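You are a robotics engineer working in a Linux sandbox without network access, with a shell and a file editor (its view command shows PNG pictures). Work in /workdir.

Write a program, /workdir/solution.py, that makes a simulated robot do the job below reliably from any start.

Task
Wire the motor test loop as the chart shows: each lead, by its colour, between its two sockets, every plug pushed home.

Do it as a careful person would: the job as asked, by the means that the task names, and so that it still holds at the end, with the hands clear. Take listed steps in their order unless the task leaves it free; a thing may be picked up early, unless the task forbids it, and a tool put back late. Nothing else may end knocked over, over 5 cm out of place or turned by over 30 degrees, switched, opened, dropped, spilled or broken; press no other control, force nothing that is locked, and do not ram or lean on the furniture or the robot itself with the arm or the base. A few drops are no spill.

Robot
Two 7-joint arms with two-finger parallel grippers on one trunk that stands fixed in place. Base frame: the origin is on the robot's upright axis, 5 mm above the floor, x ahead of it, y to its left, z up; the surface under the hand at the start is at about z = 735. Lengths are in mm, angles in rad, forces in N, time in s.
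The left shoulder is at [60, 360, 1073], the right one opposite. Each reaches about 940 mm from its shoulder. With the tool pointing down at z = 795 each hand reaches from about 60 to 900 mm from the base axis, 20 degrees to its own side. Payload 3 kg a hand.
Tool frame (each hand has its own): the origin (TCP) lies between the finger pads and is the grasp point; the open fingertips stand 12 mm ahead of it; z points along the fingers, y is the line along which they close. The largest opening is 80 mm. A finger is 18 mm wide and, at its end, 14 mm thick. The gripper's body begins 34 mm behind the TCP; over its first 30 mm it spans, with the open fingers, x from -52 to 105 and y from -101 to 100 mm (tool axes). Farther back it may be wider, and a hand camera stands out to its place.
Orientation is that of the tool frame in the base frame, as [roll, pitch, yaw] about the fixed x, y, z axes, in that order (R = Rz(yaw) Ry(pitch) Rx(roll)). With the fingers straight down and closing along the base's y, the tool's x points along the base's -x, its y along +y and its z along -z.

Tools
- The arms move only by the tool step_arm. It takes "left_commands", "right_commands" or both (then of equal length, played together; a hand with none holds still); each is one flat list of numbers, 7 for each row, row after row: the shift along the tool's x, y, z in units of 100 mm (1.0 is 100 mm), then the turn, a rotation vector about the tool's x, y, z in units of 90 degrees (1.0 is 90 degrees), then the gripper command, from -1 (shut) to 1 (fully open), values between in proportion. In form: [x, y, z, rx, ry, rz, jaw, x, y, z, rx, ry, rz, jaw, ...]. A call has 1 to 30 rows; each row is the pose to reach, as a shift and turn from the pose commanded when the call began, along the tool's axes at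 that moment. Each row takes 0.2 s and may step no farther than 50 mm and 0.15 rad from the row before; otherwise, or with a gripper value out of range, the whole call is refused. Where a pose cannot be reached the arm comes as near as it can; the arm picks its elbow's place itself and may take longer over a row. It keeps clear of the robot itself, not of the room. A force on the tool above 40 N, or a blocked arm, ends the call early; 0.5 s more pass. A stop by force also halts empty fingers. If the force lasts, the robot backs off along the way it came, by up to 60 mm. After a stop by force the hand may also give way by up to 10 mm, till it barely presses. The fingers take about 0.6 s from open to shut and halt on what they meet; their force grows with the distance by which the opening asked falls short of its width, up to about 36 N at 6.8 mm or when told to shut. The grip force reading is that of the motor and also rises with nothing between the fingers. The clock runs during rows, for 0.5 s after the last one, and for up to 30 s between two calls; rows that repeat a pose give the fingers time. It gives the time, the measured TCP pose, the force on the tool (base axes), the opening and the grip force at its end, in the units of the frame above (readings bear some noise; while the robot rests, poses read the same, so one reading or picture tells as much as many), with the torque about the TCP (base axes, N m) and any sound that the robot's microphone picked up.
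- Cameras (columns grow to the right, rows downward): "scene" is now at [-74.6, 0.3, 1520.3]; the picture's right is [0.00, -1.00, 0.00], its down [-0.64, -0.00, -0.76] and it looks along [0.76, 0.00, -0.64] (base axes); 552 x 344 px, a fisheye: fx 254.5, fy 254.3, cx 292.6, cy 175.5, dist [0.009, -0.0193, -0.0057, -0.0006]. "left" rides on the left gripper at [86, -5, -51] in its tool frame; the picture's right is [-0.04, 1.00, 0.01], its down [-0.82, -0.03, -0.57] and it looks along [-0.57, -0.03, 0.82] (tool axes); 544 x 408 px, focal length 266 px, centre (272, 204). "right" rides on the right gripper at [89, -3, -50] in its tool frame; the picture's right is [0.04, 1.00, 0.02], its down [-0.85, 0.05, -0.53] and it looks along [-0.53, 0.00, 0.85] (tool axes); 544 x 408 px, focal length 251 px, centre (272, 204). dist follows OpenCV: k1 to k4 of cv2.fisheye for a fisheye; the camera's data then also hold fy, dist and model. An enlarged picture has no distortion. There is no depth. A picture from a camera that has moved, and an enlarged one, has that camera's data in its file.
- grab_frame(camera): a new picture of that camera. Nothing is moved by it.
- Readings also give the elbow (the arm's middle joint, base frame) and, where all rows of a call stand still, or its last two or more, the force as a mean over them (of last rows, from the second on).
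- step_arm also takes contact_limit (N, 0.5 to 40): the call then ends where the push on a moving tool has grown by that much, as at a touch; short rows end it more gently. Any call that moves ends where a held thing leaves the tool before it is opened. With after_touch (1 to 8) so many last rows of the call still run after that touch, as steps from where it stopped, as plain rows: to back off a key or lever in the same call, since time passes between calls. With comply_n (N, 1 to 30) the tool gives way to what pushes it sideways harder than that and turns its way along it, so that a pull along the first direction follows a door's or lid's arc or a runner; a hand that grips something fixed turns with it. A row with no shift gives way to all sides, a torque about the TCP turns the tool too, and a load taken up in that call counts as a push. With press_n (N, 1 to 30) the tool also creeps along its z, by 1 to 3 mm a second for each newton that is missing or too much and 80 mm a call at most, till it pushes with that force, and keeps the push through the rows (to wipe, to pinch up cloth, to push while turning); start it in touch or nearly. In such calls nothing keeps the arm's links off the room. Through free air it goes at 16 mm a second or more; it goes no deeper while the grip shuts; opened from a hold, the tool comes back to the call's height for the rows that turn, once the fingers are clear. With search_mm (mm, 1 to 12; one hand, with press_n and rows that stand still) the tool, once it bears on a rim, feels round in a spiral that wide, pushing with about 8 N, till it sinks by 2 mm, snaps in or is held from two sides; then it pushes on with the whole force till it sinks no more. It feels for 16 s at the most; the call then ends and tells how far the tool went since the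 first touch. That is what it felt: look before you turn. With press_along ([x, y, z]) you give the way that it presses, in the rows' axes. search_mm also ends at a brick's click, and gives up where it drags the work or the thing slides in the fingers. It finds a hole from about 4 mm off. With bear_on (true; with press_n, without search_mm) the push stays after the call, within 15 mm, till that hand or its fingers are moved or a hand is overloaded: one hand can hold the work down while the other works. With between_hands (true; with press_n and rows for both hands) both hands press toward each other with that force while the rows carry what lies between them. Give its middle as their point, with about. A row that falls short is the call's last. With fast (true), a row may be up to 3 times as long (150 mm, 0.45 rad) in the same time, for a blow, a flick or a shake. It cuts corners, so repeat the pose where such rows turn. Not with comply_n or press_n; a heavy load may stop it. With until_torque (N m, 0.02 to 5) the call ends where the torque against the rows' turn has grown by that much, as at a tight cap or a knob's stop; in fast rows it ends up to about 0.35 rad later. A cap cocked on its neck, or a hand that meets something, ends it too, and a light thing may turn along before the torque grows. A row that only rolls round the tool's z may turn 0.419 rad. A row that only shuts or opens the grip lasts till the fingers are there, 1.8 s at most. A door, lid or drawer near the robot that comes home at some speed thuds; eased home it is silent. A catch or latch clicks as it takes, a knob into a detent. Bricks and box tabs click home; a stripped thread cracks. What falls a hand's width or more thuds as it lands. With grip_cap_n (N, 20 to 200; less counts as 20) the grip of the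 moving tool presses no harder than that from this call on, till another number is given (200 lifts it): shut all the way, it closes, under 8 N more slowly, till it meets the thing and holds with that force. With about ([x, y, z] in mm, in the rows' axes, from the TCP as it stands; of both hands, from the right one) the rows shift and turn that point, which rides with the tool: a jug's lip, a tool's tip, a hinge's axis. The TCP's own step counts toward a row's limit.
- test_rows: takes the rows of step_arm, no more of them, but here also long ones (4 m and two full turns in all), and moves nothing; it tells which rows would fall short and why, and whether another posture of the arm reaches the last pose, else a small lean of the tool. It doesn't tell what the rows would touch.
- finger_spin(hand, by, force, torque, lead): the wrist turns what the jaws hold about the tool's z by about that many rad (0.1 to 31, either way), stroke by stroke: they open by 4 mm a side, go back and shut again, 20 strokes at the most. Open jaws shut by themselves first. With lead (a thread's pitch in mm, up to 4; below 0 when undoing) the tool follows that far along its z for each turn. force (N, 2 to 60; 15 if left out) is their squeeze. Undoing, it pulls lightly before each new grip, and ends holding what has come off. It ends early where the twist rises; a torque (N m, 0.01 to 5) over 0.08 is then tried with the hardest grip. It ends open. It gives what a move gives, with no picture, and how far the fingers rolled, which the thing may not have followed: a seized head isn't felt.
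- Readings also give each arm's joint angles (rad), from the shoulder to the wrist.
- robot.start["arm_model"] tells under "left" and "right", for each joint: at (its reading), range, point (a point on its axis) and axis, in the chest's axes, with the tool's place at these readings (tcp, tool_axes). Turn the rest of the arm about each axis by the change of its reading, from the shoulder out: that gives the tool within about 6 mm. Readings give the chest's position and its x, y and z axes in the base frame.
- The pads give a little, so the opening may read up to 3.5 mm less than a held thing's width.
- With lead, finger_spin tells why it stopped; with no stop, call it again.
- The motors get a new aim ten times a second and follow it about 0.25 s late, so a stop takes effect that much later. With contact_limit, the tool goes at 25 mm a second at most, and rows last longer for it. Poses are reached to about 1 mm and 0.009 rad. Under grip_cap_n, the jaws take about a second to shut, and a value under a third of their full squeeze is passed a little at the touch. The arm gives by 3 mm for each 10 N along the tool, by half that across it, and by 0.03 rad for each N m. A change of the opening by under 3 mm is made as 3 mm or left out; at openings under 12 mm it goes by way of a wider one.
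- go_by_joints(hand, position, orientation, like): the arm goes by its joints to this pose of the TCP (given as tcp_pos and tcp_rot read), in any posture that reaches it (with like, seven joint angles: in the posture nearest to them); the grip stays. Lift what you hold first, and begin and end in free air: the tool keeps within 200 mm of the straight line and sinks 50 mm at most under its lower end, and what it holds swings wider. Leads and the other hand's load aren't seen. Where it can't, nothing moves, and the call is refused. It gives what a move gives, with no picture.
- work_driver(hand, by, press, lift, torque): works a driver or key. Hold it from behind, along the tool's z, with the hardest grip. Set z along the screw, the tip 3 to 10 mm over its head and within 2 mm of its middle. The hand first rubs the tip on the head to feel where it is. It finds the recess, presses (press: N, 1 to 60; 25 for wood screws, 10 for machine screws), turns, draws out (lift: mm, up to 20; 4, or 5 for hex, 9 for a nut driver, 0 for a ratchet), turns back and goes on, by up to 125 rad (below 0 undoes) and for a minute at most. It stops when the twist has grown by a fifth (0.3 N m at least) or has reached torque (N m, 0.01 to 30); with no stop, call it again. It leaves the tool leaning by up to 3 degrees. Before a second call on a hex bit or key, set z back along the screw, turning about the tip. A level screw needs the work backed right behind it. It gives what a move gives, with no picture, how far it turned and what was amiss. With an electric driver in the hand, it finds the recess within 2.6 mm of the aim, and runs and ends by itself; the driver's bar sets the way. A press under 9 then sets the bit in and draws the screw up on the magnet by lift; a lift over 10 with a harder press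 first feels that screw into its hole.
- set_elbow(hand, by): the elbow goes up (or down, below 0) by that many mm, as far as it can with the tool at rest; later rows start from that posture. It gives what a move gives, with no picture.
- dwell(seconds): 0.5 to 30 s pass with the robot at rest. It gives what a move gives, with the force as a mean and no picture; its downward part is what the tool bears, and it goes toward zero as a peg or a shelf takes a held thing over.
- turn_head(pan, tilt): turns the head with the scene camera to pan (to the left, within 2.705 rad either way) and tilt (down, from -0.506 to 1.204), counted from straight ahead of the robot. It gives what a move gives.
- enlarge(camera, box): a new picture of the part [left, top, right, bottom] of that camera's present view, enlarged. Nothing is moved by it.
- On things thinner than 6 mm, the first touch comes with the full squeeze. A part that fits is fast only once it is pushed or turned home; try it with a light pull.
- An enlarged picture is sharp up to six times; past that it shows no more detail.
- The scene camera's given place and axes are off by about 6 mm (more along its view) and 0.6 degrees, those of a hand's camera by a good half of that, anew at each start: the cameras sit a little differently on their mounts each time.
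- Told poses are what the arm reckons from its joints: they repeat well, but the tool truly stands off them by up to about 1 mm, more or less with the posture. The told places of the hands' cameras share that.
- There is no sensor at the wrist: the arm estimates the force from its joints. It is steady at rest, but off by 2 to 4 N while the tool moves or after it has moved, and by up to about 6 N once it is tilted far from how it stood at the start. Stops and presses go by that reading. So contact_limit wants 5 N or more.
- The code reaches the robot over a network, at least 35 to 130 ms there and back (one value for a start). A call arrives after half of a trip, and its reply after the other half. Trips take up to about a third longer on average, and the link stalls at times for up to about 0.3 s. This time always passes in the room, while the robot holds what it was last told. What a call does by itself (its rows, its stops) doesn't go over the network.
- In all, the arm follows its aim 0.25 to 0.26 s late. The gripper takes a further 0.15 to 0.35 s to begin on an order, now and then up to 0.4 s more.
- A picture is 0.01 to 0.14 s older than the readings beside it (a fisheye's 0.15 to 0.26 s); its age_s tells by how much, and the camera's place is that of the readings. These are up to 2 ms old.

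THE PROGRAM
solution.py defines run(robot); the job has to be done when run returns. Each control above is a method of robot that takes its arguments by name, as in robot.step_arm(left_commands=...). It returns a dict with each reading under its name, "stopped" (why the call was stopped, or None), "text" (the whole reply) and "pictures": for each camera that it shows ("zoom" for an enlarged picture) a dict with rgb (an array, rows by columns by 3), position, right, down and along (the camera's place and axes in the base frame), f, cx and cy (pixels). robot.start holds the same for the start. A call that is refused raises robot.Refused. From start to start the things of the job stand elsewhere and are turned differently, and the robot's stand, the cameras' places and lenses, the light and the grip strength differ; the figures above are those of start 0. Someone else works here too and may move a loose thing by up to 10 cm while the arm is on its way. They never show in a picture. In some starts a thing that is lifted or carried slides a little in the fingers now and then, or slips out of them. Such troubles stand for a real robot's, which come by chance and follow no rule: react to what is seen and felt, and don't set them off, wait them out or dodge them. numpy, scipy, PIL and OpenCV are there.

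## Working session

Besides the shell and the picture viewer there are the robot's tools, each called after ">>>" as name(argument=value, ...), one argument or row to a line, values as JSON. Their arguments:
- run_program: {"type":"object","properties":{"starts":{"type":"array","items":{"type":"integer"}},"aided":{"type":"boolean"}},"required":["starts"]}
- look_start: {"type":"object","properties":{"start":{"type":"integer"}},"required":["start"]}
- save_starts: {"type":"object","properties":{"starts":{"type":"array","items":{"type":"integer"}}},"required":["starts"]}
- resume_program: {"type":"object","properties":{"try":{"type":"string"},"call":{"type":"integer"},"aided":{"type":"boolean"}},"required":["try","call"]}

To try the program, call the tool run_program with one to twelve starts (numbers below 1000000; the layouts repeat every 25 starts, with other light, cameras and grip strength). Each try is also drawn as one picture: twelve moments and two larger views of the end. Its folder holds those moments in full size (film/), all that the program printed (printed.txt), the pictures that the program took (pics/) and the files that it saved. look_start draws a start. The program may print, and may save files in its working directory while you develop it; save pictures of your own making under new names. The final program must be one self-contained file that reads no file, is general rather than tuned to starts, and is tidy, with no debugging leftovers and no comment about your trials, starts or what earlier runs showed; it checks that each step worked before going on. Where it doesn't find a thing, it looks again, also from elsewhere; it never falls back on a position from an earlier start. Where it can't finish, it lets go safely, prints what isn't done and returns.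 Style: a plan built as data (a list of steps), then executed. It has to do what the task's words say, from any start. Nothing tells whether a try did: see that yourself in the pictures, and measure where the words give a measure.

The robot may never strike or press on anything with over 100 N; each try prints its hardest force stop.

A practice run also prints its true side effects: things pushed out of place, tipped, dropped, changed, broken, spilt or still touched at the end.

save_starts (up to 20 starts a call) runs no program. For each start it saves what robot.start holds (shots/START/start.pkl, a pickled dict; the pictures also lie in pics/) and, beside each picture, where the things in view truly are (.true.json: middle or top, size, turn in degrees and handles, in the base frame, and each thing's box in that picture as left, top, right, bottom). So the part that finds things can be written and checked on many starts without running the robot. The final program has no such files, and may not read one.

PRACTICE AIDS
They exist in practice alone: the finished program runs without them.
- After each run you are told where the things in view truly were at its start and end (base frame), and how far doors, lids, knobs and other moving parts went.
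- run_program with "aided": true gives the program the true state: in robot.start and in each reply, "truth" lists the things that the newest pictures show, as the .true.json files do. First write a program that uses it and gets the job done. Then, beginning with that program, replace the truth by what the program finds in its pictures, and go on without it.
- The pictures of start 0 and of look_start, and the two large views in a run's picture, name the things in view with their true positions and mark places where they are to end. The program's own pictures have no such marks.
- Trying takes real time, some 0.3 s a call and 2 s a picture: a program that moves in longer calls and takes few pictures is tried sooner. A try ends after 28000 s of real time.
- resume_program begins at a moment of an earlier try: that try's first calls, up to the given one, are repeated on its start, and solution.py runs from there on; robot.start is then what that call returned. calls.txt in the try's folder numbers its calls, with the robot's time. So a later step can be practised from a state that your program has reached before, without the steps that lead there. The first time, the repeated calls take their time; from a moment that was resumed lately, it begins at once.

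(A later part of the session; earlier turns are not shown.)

```bash
cd /workdir && cat dev/build.sh && grep -l "HOOKED\|SPREAD BACK" runs/053_*/trace.txt; grep -h "HOOKED\|SPREAD BACK" runs/053_*/trace.txt | head -20; dev/build.sh final && wc solution.py && python -c "import ast;ast.parse(open('solution.py').read())"
```

```text
#!/bin/bash
cd /workdir; if [ "$1" = final ]; then cat src/*.py > solution.py; else cat src/*.py dev/hooks.py "$@" > solution.py; fi; python3 -m py_compile solution.py && wc -l solution.py
runs/053_start108/trace.txt
runs/053_start93/trace.txt
runs/053_start94/trace.txt
321  563    HOOKED p64 {-1}
282  471    HOOKED p58 {-1}
 95  136    HOOKED p33 {1}
1924 solution.py
 1924 11155 96596 solution.py
```

```bash
cd /workdir && sed -n 1,520p solution.py
```

```text
"""Wire the motor test loop: every lead goes between the two sockets that the chart gives its colour.

Lengths are in mm and angles in rad, in the robot's base frame unless said otherwise.
"""
import heapq
import itertools
import re
from dataclasses import dataclass, field, replace

import cv2
import numpy as np
from scipy import ndimage, optimize, sparse
from scipy.sparse import csgraph
from scipy.spatial import ConvexHull
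from scipy.spatial.transform import Rotation

UP = np.array([0.0, 0.0, 1.0])
COLOURS = ("red", "yellow", "green", "blue", "black")
BLACK, TABLE, OTHER, UNSEEN = 4, 5, 6, 7  # labels of a map; up to BLACK they are indices of COLOURS

# A plug, measured along its axis from the barrel's front face.
PIN, BARREL, CONE = 14.0, 28.0, 8.0
PLUG_RADIUS, PIN_RADIUS, CORD_RADIUS = 5.5, 1.9, 2.0
RIM_DEPTH = 4.1  # of the barrel below its axis, just beside the pin

# The boxes, whose front faces carry a black and a red socket each.
BOXES = 5
SOCKET_RADIUS, SOCKET_HEIGHT = 10.6, 33.5
BOX_WIDTH, BOX_DEPTH, BOX_HEIGHT, BOX_FITTING_HEIGHT = 102.0, 66.0, 76.0, 116.0
ROUGH_TABLE_Z = 740.0  # only aims the first pictures


class Setback(Exception):
    """A step did not work."""


@dataclass
class Plug:
    colour: str
    front: np.ndarray  # middle of the barrel's front face
    heading: float  # the way that the pin points
    score: float = 0.0

    def behind(self, distance):
        return self.front - distance * along(self.heading)


def along(heading):
    """Level unit vector(s) for heading(s) about the upright axis."""
    heading = np.asarray(heading, float)
    return np.stack([np.cos(heading), np.sin(heading), np.zeros_like(heading)], -1)


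def across(heading):
    """Level unit vector(s) to the left of the heading(s)."""
    return along(np.asarray(heading) + np.pi / 2)


def heading_of(vector):
    return np.arctan2(vector[..., 1], vector[..., 0])


def wrap(angle):
    return (angle + np.pi) % (2 * np.pi) - np.pi


def length(vectors):
    return np.linalg.norm(vectors, axis=-1)


def grid(*axes):
    """All combinations of the given values, one to a row."""
    return np.stack(np.meshgrid(*axes, indexing="ij"), -1).reshape(-1, len(axes)).astype(float)


def blur(image, sigma):
    return cv2.GaussianBlur(np.asarray(image, np.float32), (0, 0), sigma)


def disc(radius):
    reach = np.arange(-int(radius), int(radius) + 1)
    return (np.hypot(*np.meshgrid(reach, reach)) <= radius).astype(np.uint8)


def grow(mask, radius):
    return cv2.dilate(mask.astype(np.uint8), disc(radius)) > 0


def shrink(mask, radius):
    return cv2.erode(mask.astype(np.uint8), disc(radius)) > 0


def pick_pixels(image, pixels):
    """Values of a one-channel image at (column, row) positions."""
    return ndimage.map_coordinates(image, [pixels[..., 1], pixels[..., 0]], order=1, mode="nearest")


# ---------------------------------------------------------------- pictures

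class View:
    """A pinhole picture; shift and turn, in the camera's axes, correct its told place."""

    def __init__(self, picture, shift=(0, 0, 0), turn=(0, 0, 0)):
        axes = np.column_stack([picture[name] for name in ("right", "down", "along")])
        self.picture = picture
        self.rgb = np.asarray(picture["rgb"], np.float32)
        self.logs = np.log(self.rgb + 12)
        self.origin = np.asarray(picture["position"], float) + axes @ np.asarray(shift, float)
        self.axes = axes @ Rotation.from_rotvec(turn).as_matrix()
        self.focal = picture["f"]
        self.centre = np.array([picture["cx"], picture["cy"]]) - 0.5
        self.size = np.array(self.rgb.shape[1::-1])

    def project(self, points):
        local = (np.asarray(points) - self.origin) @ self.axes
        return self.centre + self.focal * local[..., :2] / np.maximum(local[..., 2:], 1.0)

    def shows(self, points, margin=1):
        pixels = self.project(points)
        return ((pixels >= margin) & (pixels <= self.size - 1 - margin)).all(-1)

    def pixels_per_mm(self, point):
        return self.focal / ((point - self.origin) @ self.axes[:, 2])

    def rays(self, pixels):
        flat = (np.asarray(pixels) - self.centre) / self.focal
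        rays = flat @ self.axes[:, :2].T + self.axes[:, 2]
        return rays / length(rays)[..., None]

    def on_plane(self, pixels, point, normal=UP):
        rays = self.rays(pixels)
        return self.origin + rays * ((point - self.origin) @ normal / (rays @ normal))[..., None]

    def resample(self, points):
        """The picture's colours at a two-dimensional array of points."""
        pixels = np.clip(self.project(points), -9, 9999).astype(np.float32)
        return cv2.remap(self.rgb, pixels, None, cv2.INTER_LINEAR, borderMode=cv2.BORDER_REPLICATE)


def meet(origins, points):
    """The point nearest to the sight lines from origins through points, and the widest miss."""
    rays = np.subtract(points, origins)
    rays /= length(rays)[:, None]
    squash = np.eye(3) - rays[:, :, None] * rays[:, None, :]
    point = np.linalg.solve(squash.sum(0), np.einsum("nij,nj->i", squash, origins))
    return point, length(np.einsum("nij,nj->ni", squash, point - np.asarray(origins))).max()


def spot_contrast(image, radius):
    """How much round spots stand out from what lies to their left, to their right and above."""
    smooth = blur(image, 0.4 * radius)
    gap = int(round(1.7 * radius))
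    around = [np.roll(smooth, shift, axis) for shift, axis in ((gap, 1), (-gap, 1), (gap, 0))]
    return smooth - np.max(around, axis=0)


def find_terminals(view, near, radius, pitches, gap):
    """Pixels of a level row of five pairs of a black and a red spot, from the left; else None.

    The row lies about as high and as far off as the point near. pitches bounds the step from
    pair to pair, and gap is the share of that step between the two spots of a pair.
    """
    size = radius * view.pixels_per_mm(near)
    red = spot_contrast(view.logs[..., 0] - view.logs[..., 1], size)
    dark = spot_contrast(-view.logs.max(-1), size)
    spots = []
    for contrast in (dark, red):
        rows, columns = np.nonzero((contrast == ndimage.maximum_filter(contrast, int(3 * size)))
                                   & (contrast > 0.08))
        best = np.argsort(-contrast[rows, columns])[:150]
        pixels = np.column_stack([columns, rows])[best].astype(float)
        if len(pixels) < BOXES:
            return None
        spots.append((pixels, view.on_plane(pixels, near), contrast[rows, columns][best]))
    best_score, best_row = 0.0, None
    for first, last in itertools.permutations(spots[1][1][:60], 2):
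        step = (last - first) / (BOXES - 1)
        pitch = length(step)
        if not pitches[0] < pitch < pitches[1] or step[1] > -0.75 * pitch:
            continue
        row, score, hits = np.zeros((2 * BOXES, 2)), 0.0, 0
        for side, (pixels, points, strength) in enumerate(spots):
            wanted = view.project(first + np.outer(np.arange(BOXES) - gap * (1 - side), step))
            misses = length(wanted[:, None] - pixels)
            nearest, hit = misses.argmin(1), misses.min(1) < 0.8 * size
            row[side::2] = np.where(hit[:, None], pixels[nearest], wanted)
            score += np.minimum(strength[nearest], 0.6)[hit].sum()
            hits += hit.sum()
        if hits >= 2 * BOXES - 1 and score > best_score:
            best_score, best_row = score, row
    return best_row


def colour_misfits(view, pixels):
    """How far the tint at some pixels is from that of each of the COLOURS."""
    tints = np.array([[1.1, -0.1], [0.15, -1.2], [-0.7, -0.55], [-0.45, 0.6], [0.0, 0.0]])
    red, green, blue = (np.median(pick_pixels(view.logs[..., channel], pixels)) for channel in range(3))
    return length([red - green, blue - green] - tints)


def read_wiring(view, terminals):
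    """For each colour, the two terminals of the chart from which its line hangs; else None."""
    spacing = length(terminals[1::2] - terminals[::2]).mean()
    ink = blur(view.logs.min(-1), 0.6)
    slants = grid(np.linspace(-0.5, 0.5, 41), [1.0])
    cost = np.zeros((len(terminals), len(COLOURS)))
    for number, terminal in enumerate(terminals):
        tracks = terminal + slants[:, None] * spacing * np.linspace(0.45, 1.2, 12)[:, None]
        cost[number] = colour_misfits(view, tracks[pick_pixels(ink, tracks[:, 5:]).mean(1).argmin()])
    colour_of = optimize.linear_sum_assignment(np.repeat(cost, 2, axis=1))[1] // 2
    if (colour_of != cost.argmin(1)).sum() > 1:
        return None
    return {colour: np.flatnonzero(colour_of == i).tolist() for i, colour in enumerate(COLOURS)}


def find_socket(view, guess, heading, is_red, reach):
    """The middle of a socket's disc within reach of guess, by its light rim; else None.

    The sight line to it is exact; its distance is rough.
    """
    angles = np.arange(28) * np.pi / 14
    spokes = np.outer(np.cos(angles), across(heading)) + np.outer(np.sin(angles), UP)
    warmth = view.logs[..., 0] - view.logs[..., 1]
    scale = view.pixels_per_mm(guess)
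    centre = guess
    for step, count, stretch in ((1.0, reach, 0.05), (0.3, 5, 0.012), (0.08, 5, 0.004)):
        offsets = grid(*[np.arange(-count, count + 1) * step] * 2, [0])
        tries = view.origin + (centre + offsets - view.origin) * (1 + stretch * np.arange(-3, 4))[:, None, None]
        tries = tries.reshape(-1, 1, 3)
        light = blur(view.logs[..., 1], max(0.6, 0.4 * step * scale))
        gap = max(0.7 * step, 0.8 / scale)
        outside, inside = (pick_pixels(light, view.project(tries + spokes * (SOCKET_RADIUS + side * gap)))
                           for side in (1, -1))
        red = pick_pixels(warmth, view.project(tries + spokes[::4] * 7)).mean(1) > 0.55
        scores = np.tanh((outside - inside) / 0.4).mean(1) * (red == is_red)
        centre = tries[scores.argmax(), 0]
    whole = view.shows(centre + spokes * (SOCKET_RADIUS + 1)).all()
    return centre if whole and scores.max() > 0.6 else None


# Points on half of a plug's outline: ahead of the barrel's front, aside, and the outward direction.
NOSE_OUTLINE = np.array([(-6, 5.3, 0, 1), (-4.5, 5.3, 0, 1), (-3, 5.3, 0, 1), (-1.5, 5.3, 0, 1), (0, 4.3, 1, 0),
                         (0, 3.2, 1, 0), (5, 2, 0, 1), (11, 2, 0, 1), (PIN, 0.5, 1, 0)])
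TAIL_OUTLINE = np.array([(-13, 5.3, 0, 1), (-17, 5.3, 0, 1), (-21, 5.3, 0, 1), (-23.5, 5.3, 0, 1), (-25.5, 5.3, 0, 1),
                         (-27, 4.6, -1, 0), (-29.5, 3.4, 0, 1), (-32, 3.1, 0, 1), (-38, 2, 0, 1)])


def fit_plug(view, colour, front, heading, outline, reach):
    """The barrel's front of a level plug of this colour, within reach of front along its axis; else None."""
    axes = np.array([along(heading), across(heading)])
    outline = np.vstack([outline, outline * [1, -1, 1, -1]])
    edges, outward = outline[:, :2] @ axes, outline[:, 2:] @ axes
    sights = front + edges - view.origin
    bulge = np.sqrt(PLUG_RADIUS ** 2 - outline[:, 1] ** 2) * (outline[:, 0] <= 0) * np.abs(sights @ axes[0] / sights[:, 2])
    edges += np.outer(bulge * outline[:, 2], axes[0])
    tries = front + grid(np.arange(-reach, reach, 0.25), np.arange(-3, 3, 0.25)) @ axes
    outside, inside = (view.project(tries[:, None] + edges + side * 0.45 * outward) for side in (1, -1))
    channels = np.moveaxis(blur(np.sqrt(view.rgb), 1.0), -1, 0)
    contrast = length(np.stack([pick_pixels(c, outside) - pick_pixels(c, inside) for c in channels], -1))
    scores = np.sqrt(np.minimum(contrast / 6, 1)).mean(1)
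    front = tries[scores.argmax()]
    misfits = colour_misfits(view, view.project(front + grid(outline[:4, 0], [-3.5, -1.5, 1.5, 3.5]) @ axes))
    return front if scores.max() > 0.45 and COLOURS[misfits.argmin()] == colour else None


def plug_pitch(view, front, heading):
    """How far a plug seen from above points upward, and a better place for its front.

    The more it points at the camera, the broader the barrel's face shows around the foot of the pin.
    """
    steps = np.arange(-6, 8, 0.05)
    middles, squashes = grid(np.arange(-3, 4, 0.05), np.arange(0, 0.9, 0.005)).T

    def edge(lanes, ahead):
        points = front + (grid(steps, lanes) @ [along(heading), across(heading)]).reshape(len(steps), -1, 3)
        change = ndimage.gaussian_filter1d(np.sqrt(view.resample(points)), 3, axis=0, order=1)
        return np.interp(middles + ahead * squashes, steps, length(change).mean(1))

    pin, beside = np.linspace(-0.8, 0.8, 9), np.outer([-1, 1], np.linspace(2.5, 3.3, 6)).ravel()
    scores = edge(pin, -PIN_RADIUS) ** 1.5 * edge(beside, -RIM_DEPTH) * edge(beside, RIM_DEPTH)
    best = (scores / (edge(beside, 0) + 0.05)).argmax()
    sight = view.origin - front
    slant = np.arctan2(sight @ along(heading) - middles[best], sight[2])
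    return np.arcsin(squashes[best] * np.cos(slant)) - slant, front + middles[best] * along(heading)


def finger_shift(view, position, rotation, opening):
    """The shift of a hand's camera, in its own axes, that puts the pads where they are seen."""
    dark, light = [], []
    for side in (-1, 1):
        for z in np.linspace(-3.5, 8.5, 12):
            dark.append([8.8, side * (opening / 2 + 8.45), z])
            light.append([8.8, side * (opening / 2 + 10.45), z])
        for y in side * (opening / 2 + np.linspace(1, 7, 6)):
            dark += [[8.8, y, 8.7], [-8.8, y, -4.0]]
            light += [[8.8, y, 11.2], [-8.8, y, -6.8]]
    edges = position + np.add(dark, light) / 2 @ rotation.T
    outward = np.subtract(light, dark) / 2 @ rotation.T
    brightness = view.logs.mean(-1)
    shift = np.zeros(3)
    for step, count in ((1.0, 17), (0.4, 4), (0.1, 6)):
        smooth = blur(brightness, max(0.8, 0.4 * step * view.pixels_per_mm(position)))
        shifts = shift + grid(*[np.arange(-count, count + 1) * step] * 3)
        moved = edges - (shifts @ view.axes.T)[:, None]
        gap = outward * max(step, 0.25)
        rise = pick_pixels(smooth, view.project(moved + gap)) - pick_pixels(smooth, view.project(moved - gap))
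        scores = np.tanh(rise).mean(1)
        shift = shifts[scores.argmax()]
    return shift if scores.max() > 0.3 else None


def cord_on_finger(view, colour, place, bench):
    """Whether a cord hangs over a finger's pad. place maps points, with y outward from the pad, to the base frame.

    Any coloured cord shows against the finger. Where colour is black, a dark band of the right width
    that leaves the finger counts too, unless the floor lies behind it.
    """
    def silhouette(*ranges):
        corners = np.round(view.project(place(grid(*ranges)))).astype(np.int32)
        return cv2.fillConvexPoly(np.zeros(view.rgb.shape[:2], np.uint8), cv2.convexHull(corners), 1) > 0

    pad, finger = silhouette([-8, 8], [1, 8], [-4, 8.5]), silhouette([-8, 8], [1, 11], [-5, 8.5])
    scale, logs = view.pixels_per_mm(place(np.zeros(3))), blur(view.logs, 1.0)
    if not pad.any():
        return False
    is_tinted = (np.ptp(logs[finger] - np.median(logs[finger], axis=0), axis=-1) > 0.45).mean() > 0.1
    if is_tinted or colour != "black":
        return is_tinted
    dark = (logs.max(-1) < np.median(logs[pad]) + 0.4) & ~grow(finger, 2.5 * scale)
    band = shrink(dark, 0.7 * CORD_RADIUS * scale) & ~grow(shrink(dark, 2 * CORD_RADIUS * scale), 8 * scale)
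    parts = ndimage.label(band)[0]
    pixels = np.argwhere(np.isin(parts, parts[band & grow(finger, 6 * scale)]))[:, ::-1]
    return (bench.margin(view.on_plane(pixels, bench.origin)) > 20).sum() > 20 * scale ** 2


# ---------------------------------------------------------------- the table and what lies on it

class Bench:
    """The row of boxes. Its own axes run into the sockets, to the left and up from the table."""

    def __init__(self, sockets):
        self.sockets = np.array(sockets)
        self.heading = heading_of(self.sockets[:2].mean(0) - self.sockets[-2:].mean(0)) - np.pi / 2
        self.axes = np.array([along(self.heading), across(self.heading), UP])
        self.origin = self.sockets.mean(0) - SOCKET_HEIGHT * UP
        self.half_length = length(self.sockets[0] - self.sockets[-1]) / 2
        self.outline = None  # corners of the table top, once it has been seen

    @property
    def table_z(self):
        return self.origin[2]

    def local(self, points):
        return (np.asarray(points) - self.origin) @ self.axes.T

    def world(self, points):
        return self.origin + np.asarray(points, float) @ self.axes

    def at_height(self, points, height):
        return np.asarray(points) * [1, 1, 0] + (self.table_z + height) * UP

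    def margin(self, points):
        """How far points are inside the table's front and side edges."""
        sides = ConvexHull(np.vstack([self.outline, self.outline + 200 * self.axes[0]])[:, :2]).equations
        return -(points[..., :2] @ sides[:, :2].T + sides[:, 2]).max(-1)

    def blocks(self):
        """Low and high corners, in the bench's axes, of the boxes and the fittings on them."""
        blocks = []
        for foot in self.local(self.sockets.reshape(BOXES, 2, 3).mean(1)) * [1, 1, 0]:
            blocks.append((foot + [0, -BOX_WIDTH / 2, 0], foot + [BOX_DEPTH, BOX_WIDTH / 2, BOX_HEIGHT]))
            blocks.append((foot + [10, -42, BOX_HEIGHT], foot + [BOX_DEPTH - 10, 42, BOX_FITTING_HEIGHT]))
        return blocks

    def hulls(self):
        return [self.world(grid(*zip(low, high))) for low, high in self.blocks()]


@dataclass
class Cord:
    """Points on a lead, its headings there towards a chosen place, and how far along it that is."""
    points: np.ndarray
    headings: np.ndarray
    distances: np.ndarray

    def where(self, mask):
        return Cord(self.points[mask], self.headings[mask], self.distances[mask])


def label_pixels(rgb, usable, surely_table, cell):
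    """Labels for a picture from above, and the mask of what looks like the bare table top."""
    smooth = blur(rgb, 0.7)
    logs = np.log(smooth + 12)
    table = np.median(logs[surely_table if surely_table.sum() * cell ** 2 > 3000 else usable], axis=0)
    tint = logs - logs[..., 1:2]
    off_tint = np.abs(tint - (table - table[1])).max(-1)
    off_light = np.abs(logs[..., 1] - table[1])
    plain = shrink(usable & (off_tint < 0.17) & (off_light < 0.6), 1.5)
    for _ in range(2):
        weight = blur(plain, 9 / cell)[..., None] + 0.01
        ground = (blur(logs * plain[..., None], 9 / cell) + 0.01 * table) / weight
        red, green, blue = np.moveaxis(logs - ground, -1, 0)
        plain &= np.abs(green) < 0.15
    warm, cool = tint[..., 0], tint[..., 2]
    light = (red + green) / 2
    glaring = (smooth[..., 0] > 225) & (light > 0.2) & (green - blue > -0.1)
    greyish = np.abs(warm - cool) < 0.55 * (ground[..., 0] - ground[..., 2])
    tests = {
        "red": (warm > 0.6) & (red - green > 0.3),
        "green": (warm < -0.22) & (red - green < -0.3) & (cool < -0.15),
        "blue": (cool > 0.15) & (cool - warm > 0.3),
        "yellow": (((1.4 * light - blue > 0.3) & (green - blue > 0.08)) | glaring) & (red - green < 0.2),
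    }
    apart = ~grow(np.any(list(tests.values()), axis=0), 2.5 / cell)
    dark = (light < -0.9) | ((light < -0.55) & (greyish | (red - blue < -0.15)))
    sheen = (greyish & grow(dark & apart, 3 / cell)) | shrink(grow(dark & apart, 2 / cell), 2 / cell)
    core = ((dark | sheen) & apart) | (light < -1.1)
    tests["black"] = core | (grow(core, 1.5 / cell) & (light < -0.4))
    odd = (np.abs(red - green) > 0.14) | (np.abs(blue - green) > 0.18) | (green > 0.3) | dark
    labels = np.select([~usable, *tests.values(), odd], [UNSEEN, *map(COLOURS.index, tests), OTHER], TABLE)
    return labels.astype(np.uint8), plain & (off_light < 0.33)


class TableMap:
    """What some views show on the table, as a grid of labels along the base's x and y."""

    def __init__(self, bench, views, corners, cell, height, hulls=()):
        self.bench, self.cell, self.eye = bench, cell, views[0].origin
        self.low = bench.at_height(np.min(corners, axis=0), height)
        shape = tuple((np.ptp(corners, axis=0)[:2] / cell).astype(int) + 1)
        points = self.points(np.indices(shape).transpose(1, 2, 0))
        self.labels = np.full(shape, UNSEEN, np.uint8)
        self.bare = np.zeros(shape, bool)
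        self.on_table = self.inside([bench.outline]) if bench.outline is not None else np.ones(shape, bool)
        shadows = [self.seen_at(hull) for hull in bench.hulls() + list(hulls) if hull[:, 2].min() < self.eye[2] - 20]
        free = self.on_table & ~grow(self.inside(shadows), 1.5 / cell)
        before = self.inside([bench.world(grid([-250, 0], [-300, 400], [0]))])
        for view in views:
            usable = free & view.shows(points)
            if usable.sum() * cell ** 2 < 1500:
                continue
            window = ndimage.find_objects(usable.astype(np.uint8))[0]
            labels, bare = label_pixels(view.resample(points[window]), usable[window], (usable & before)[window], cell)
            self.labels[window] = np.where(self.labels[window] == UNSEEN, labels, self.labels[window])
            self.bare[window] |= bare
        self.drop_shadows(bench.local(points)[..., 0] < -8)
        self.bulky = self.find_bulky() & (np.abs(bench.local(points)[..., 1]) > bench.half_length)
        self.labels[self.bulky] = OTHER
        self.traces, self.distances = {}, {}

    def points(self, indices):
        indices = np.asarray(indices, float)
        return self.low + np.concatenate([indices * self.cell, np.zeros_like(indices[..., :1])], -1)

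    def indices(self, points):
        return (np.asarray(points) - self.low)[..., :2] / self.cell

    def at(self, image, points):
        return pick_pixels(image, self.indices(points)[..., ::-1])

    def seen_at(self, points, z=None):
        """Where the sight lines through points meet the level z, by default that of the map."""
        drop = np.maximum(self.eye[2] - points[..., 2:], 15.0)
        return self.eye + (points - self.eye) * (self.eye[2] - (self.low[2] if z is None else z)) / drop

    def inside(self, hulls):
        mask = np.zeros(self.labels.shape, np.uint8)
        for hull in hulls:
            cv2.fillConvexPoly(mask, cv2.convexHull(np.round(self.indices(hull)[:, ::-1]).astype(np.int32)), 1)
        return mask > 0

    def table_outline(self):
        top = grow(shrink(self.bare, 3 / self.cell), 10 / self.cell)
        parts, _ = ndimage.label(shrink(top, 9 / self.cell))
        cells = np.argwhere(parts == np.bincount(parts.ravel())[1:].argmax() + 1)
        return self.points(cv2.convexHull(cells.astype(np.int32))[:, 0])

    def drop_shadows(self, before_boxes):
        """Dark patches that lie wholly between the boxes or beside other leads are no part of the black lead."""
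        black = self.labels == BLACK
        parts, count = ndimage.label(grow(black, 1.5))
        in_the_open = black & before_boxes & ~grow(self.labels < BLACK, 5 / self.cell)
        areas = np.bincount(parts[in_the_open], minlength=count + 1) * self.cell ** 2
        self.labels[black & (areas < 45)[parts]] = OTHER

    def find_bulky(self):
        """Things other than leads: patches that are too broad for a plug and have no cord."""
        cords = np.zeros(self.labels.shape, bool)
        for index in range(len(COLOURS)):
            mask = self.labels == index
            parts, count = ndimage.label(grow(mask, 1.5 / self.cell))
            spans = [max(s.stop - s.start for s in box) * self.cell for box in ndimage.find_objects(parts)]
            cords |= np.r_[False, np.greater(spans, 62)][parts]
        things = (self.labels != TABLE) & (self.labels != UNSEEN) & ~grow(cords, 2 / self.cell)
        cores = shrink(grow(things, 3 / self.cell), 11.5 / self.cell)
        return grow(cores, 12 / self.cell) & ~cords

    def plugs(self, colour):
        """Loose plugs of a colour, the clearest first: broad stretches in which a cord ends."""
        own = self.labels == COLOURS.index(colour)
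        unsure = (grow((self.labels < TABLE) & ~own, 1 / self.cell) | (self.labels == UNSEEN)) & ~own
        present = blur(own + 0.5 * unsure, 0.8 / self.cell)
        absent = 1 - blur(own, 0.8 / self.cell)
        seeds = np.argwhere(blur(own, 3 / self.cell) > 0.72)
        seeds = self.points(seeds[(seeds % max(1, round(2 / self.cell)) == 0).all(1)])
        poses = np.array([[x, y, h] for x, y, _ in seeds for h in np.arange(32) * np.pi / 16]).reshape(-1, 3)
        scores = self.plug_scores(poses, present, absent)
        found = []
        while len(poses) and scores.max() > 0.45 and len(found) < 8:
            pose = poses[scores.argmax()]
            keep = length(poses[:, :2] - pose[:2]) > 10
            poses, scores = poses[keep], scores[keep]
            for step in (1.0, 0.3):
                tries = pose + grid(*[np.arange(-3, 4) * step] * 3) * [1, 1, 0.05]
                fits = self.plug_scores(tries, present, absent)
                pose = tries[fits >= fits.max() - 0.004].mean(0)
            middle = self.seen_at(np.r_[pose[:2], self.low[2]], self.bench.table_z + PLUG_RADIUS)
            found.append(Plug(colour, middle + BARREL / 2 * along(pose[2]), wrap(pose[2]), fits.max()))
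        plugs = []
        for plug in sorted(found, key=lambda plug: -plug.score):
```

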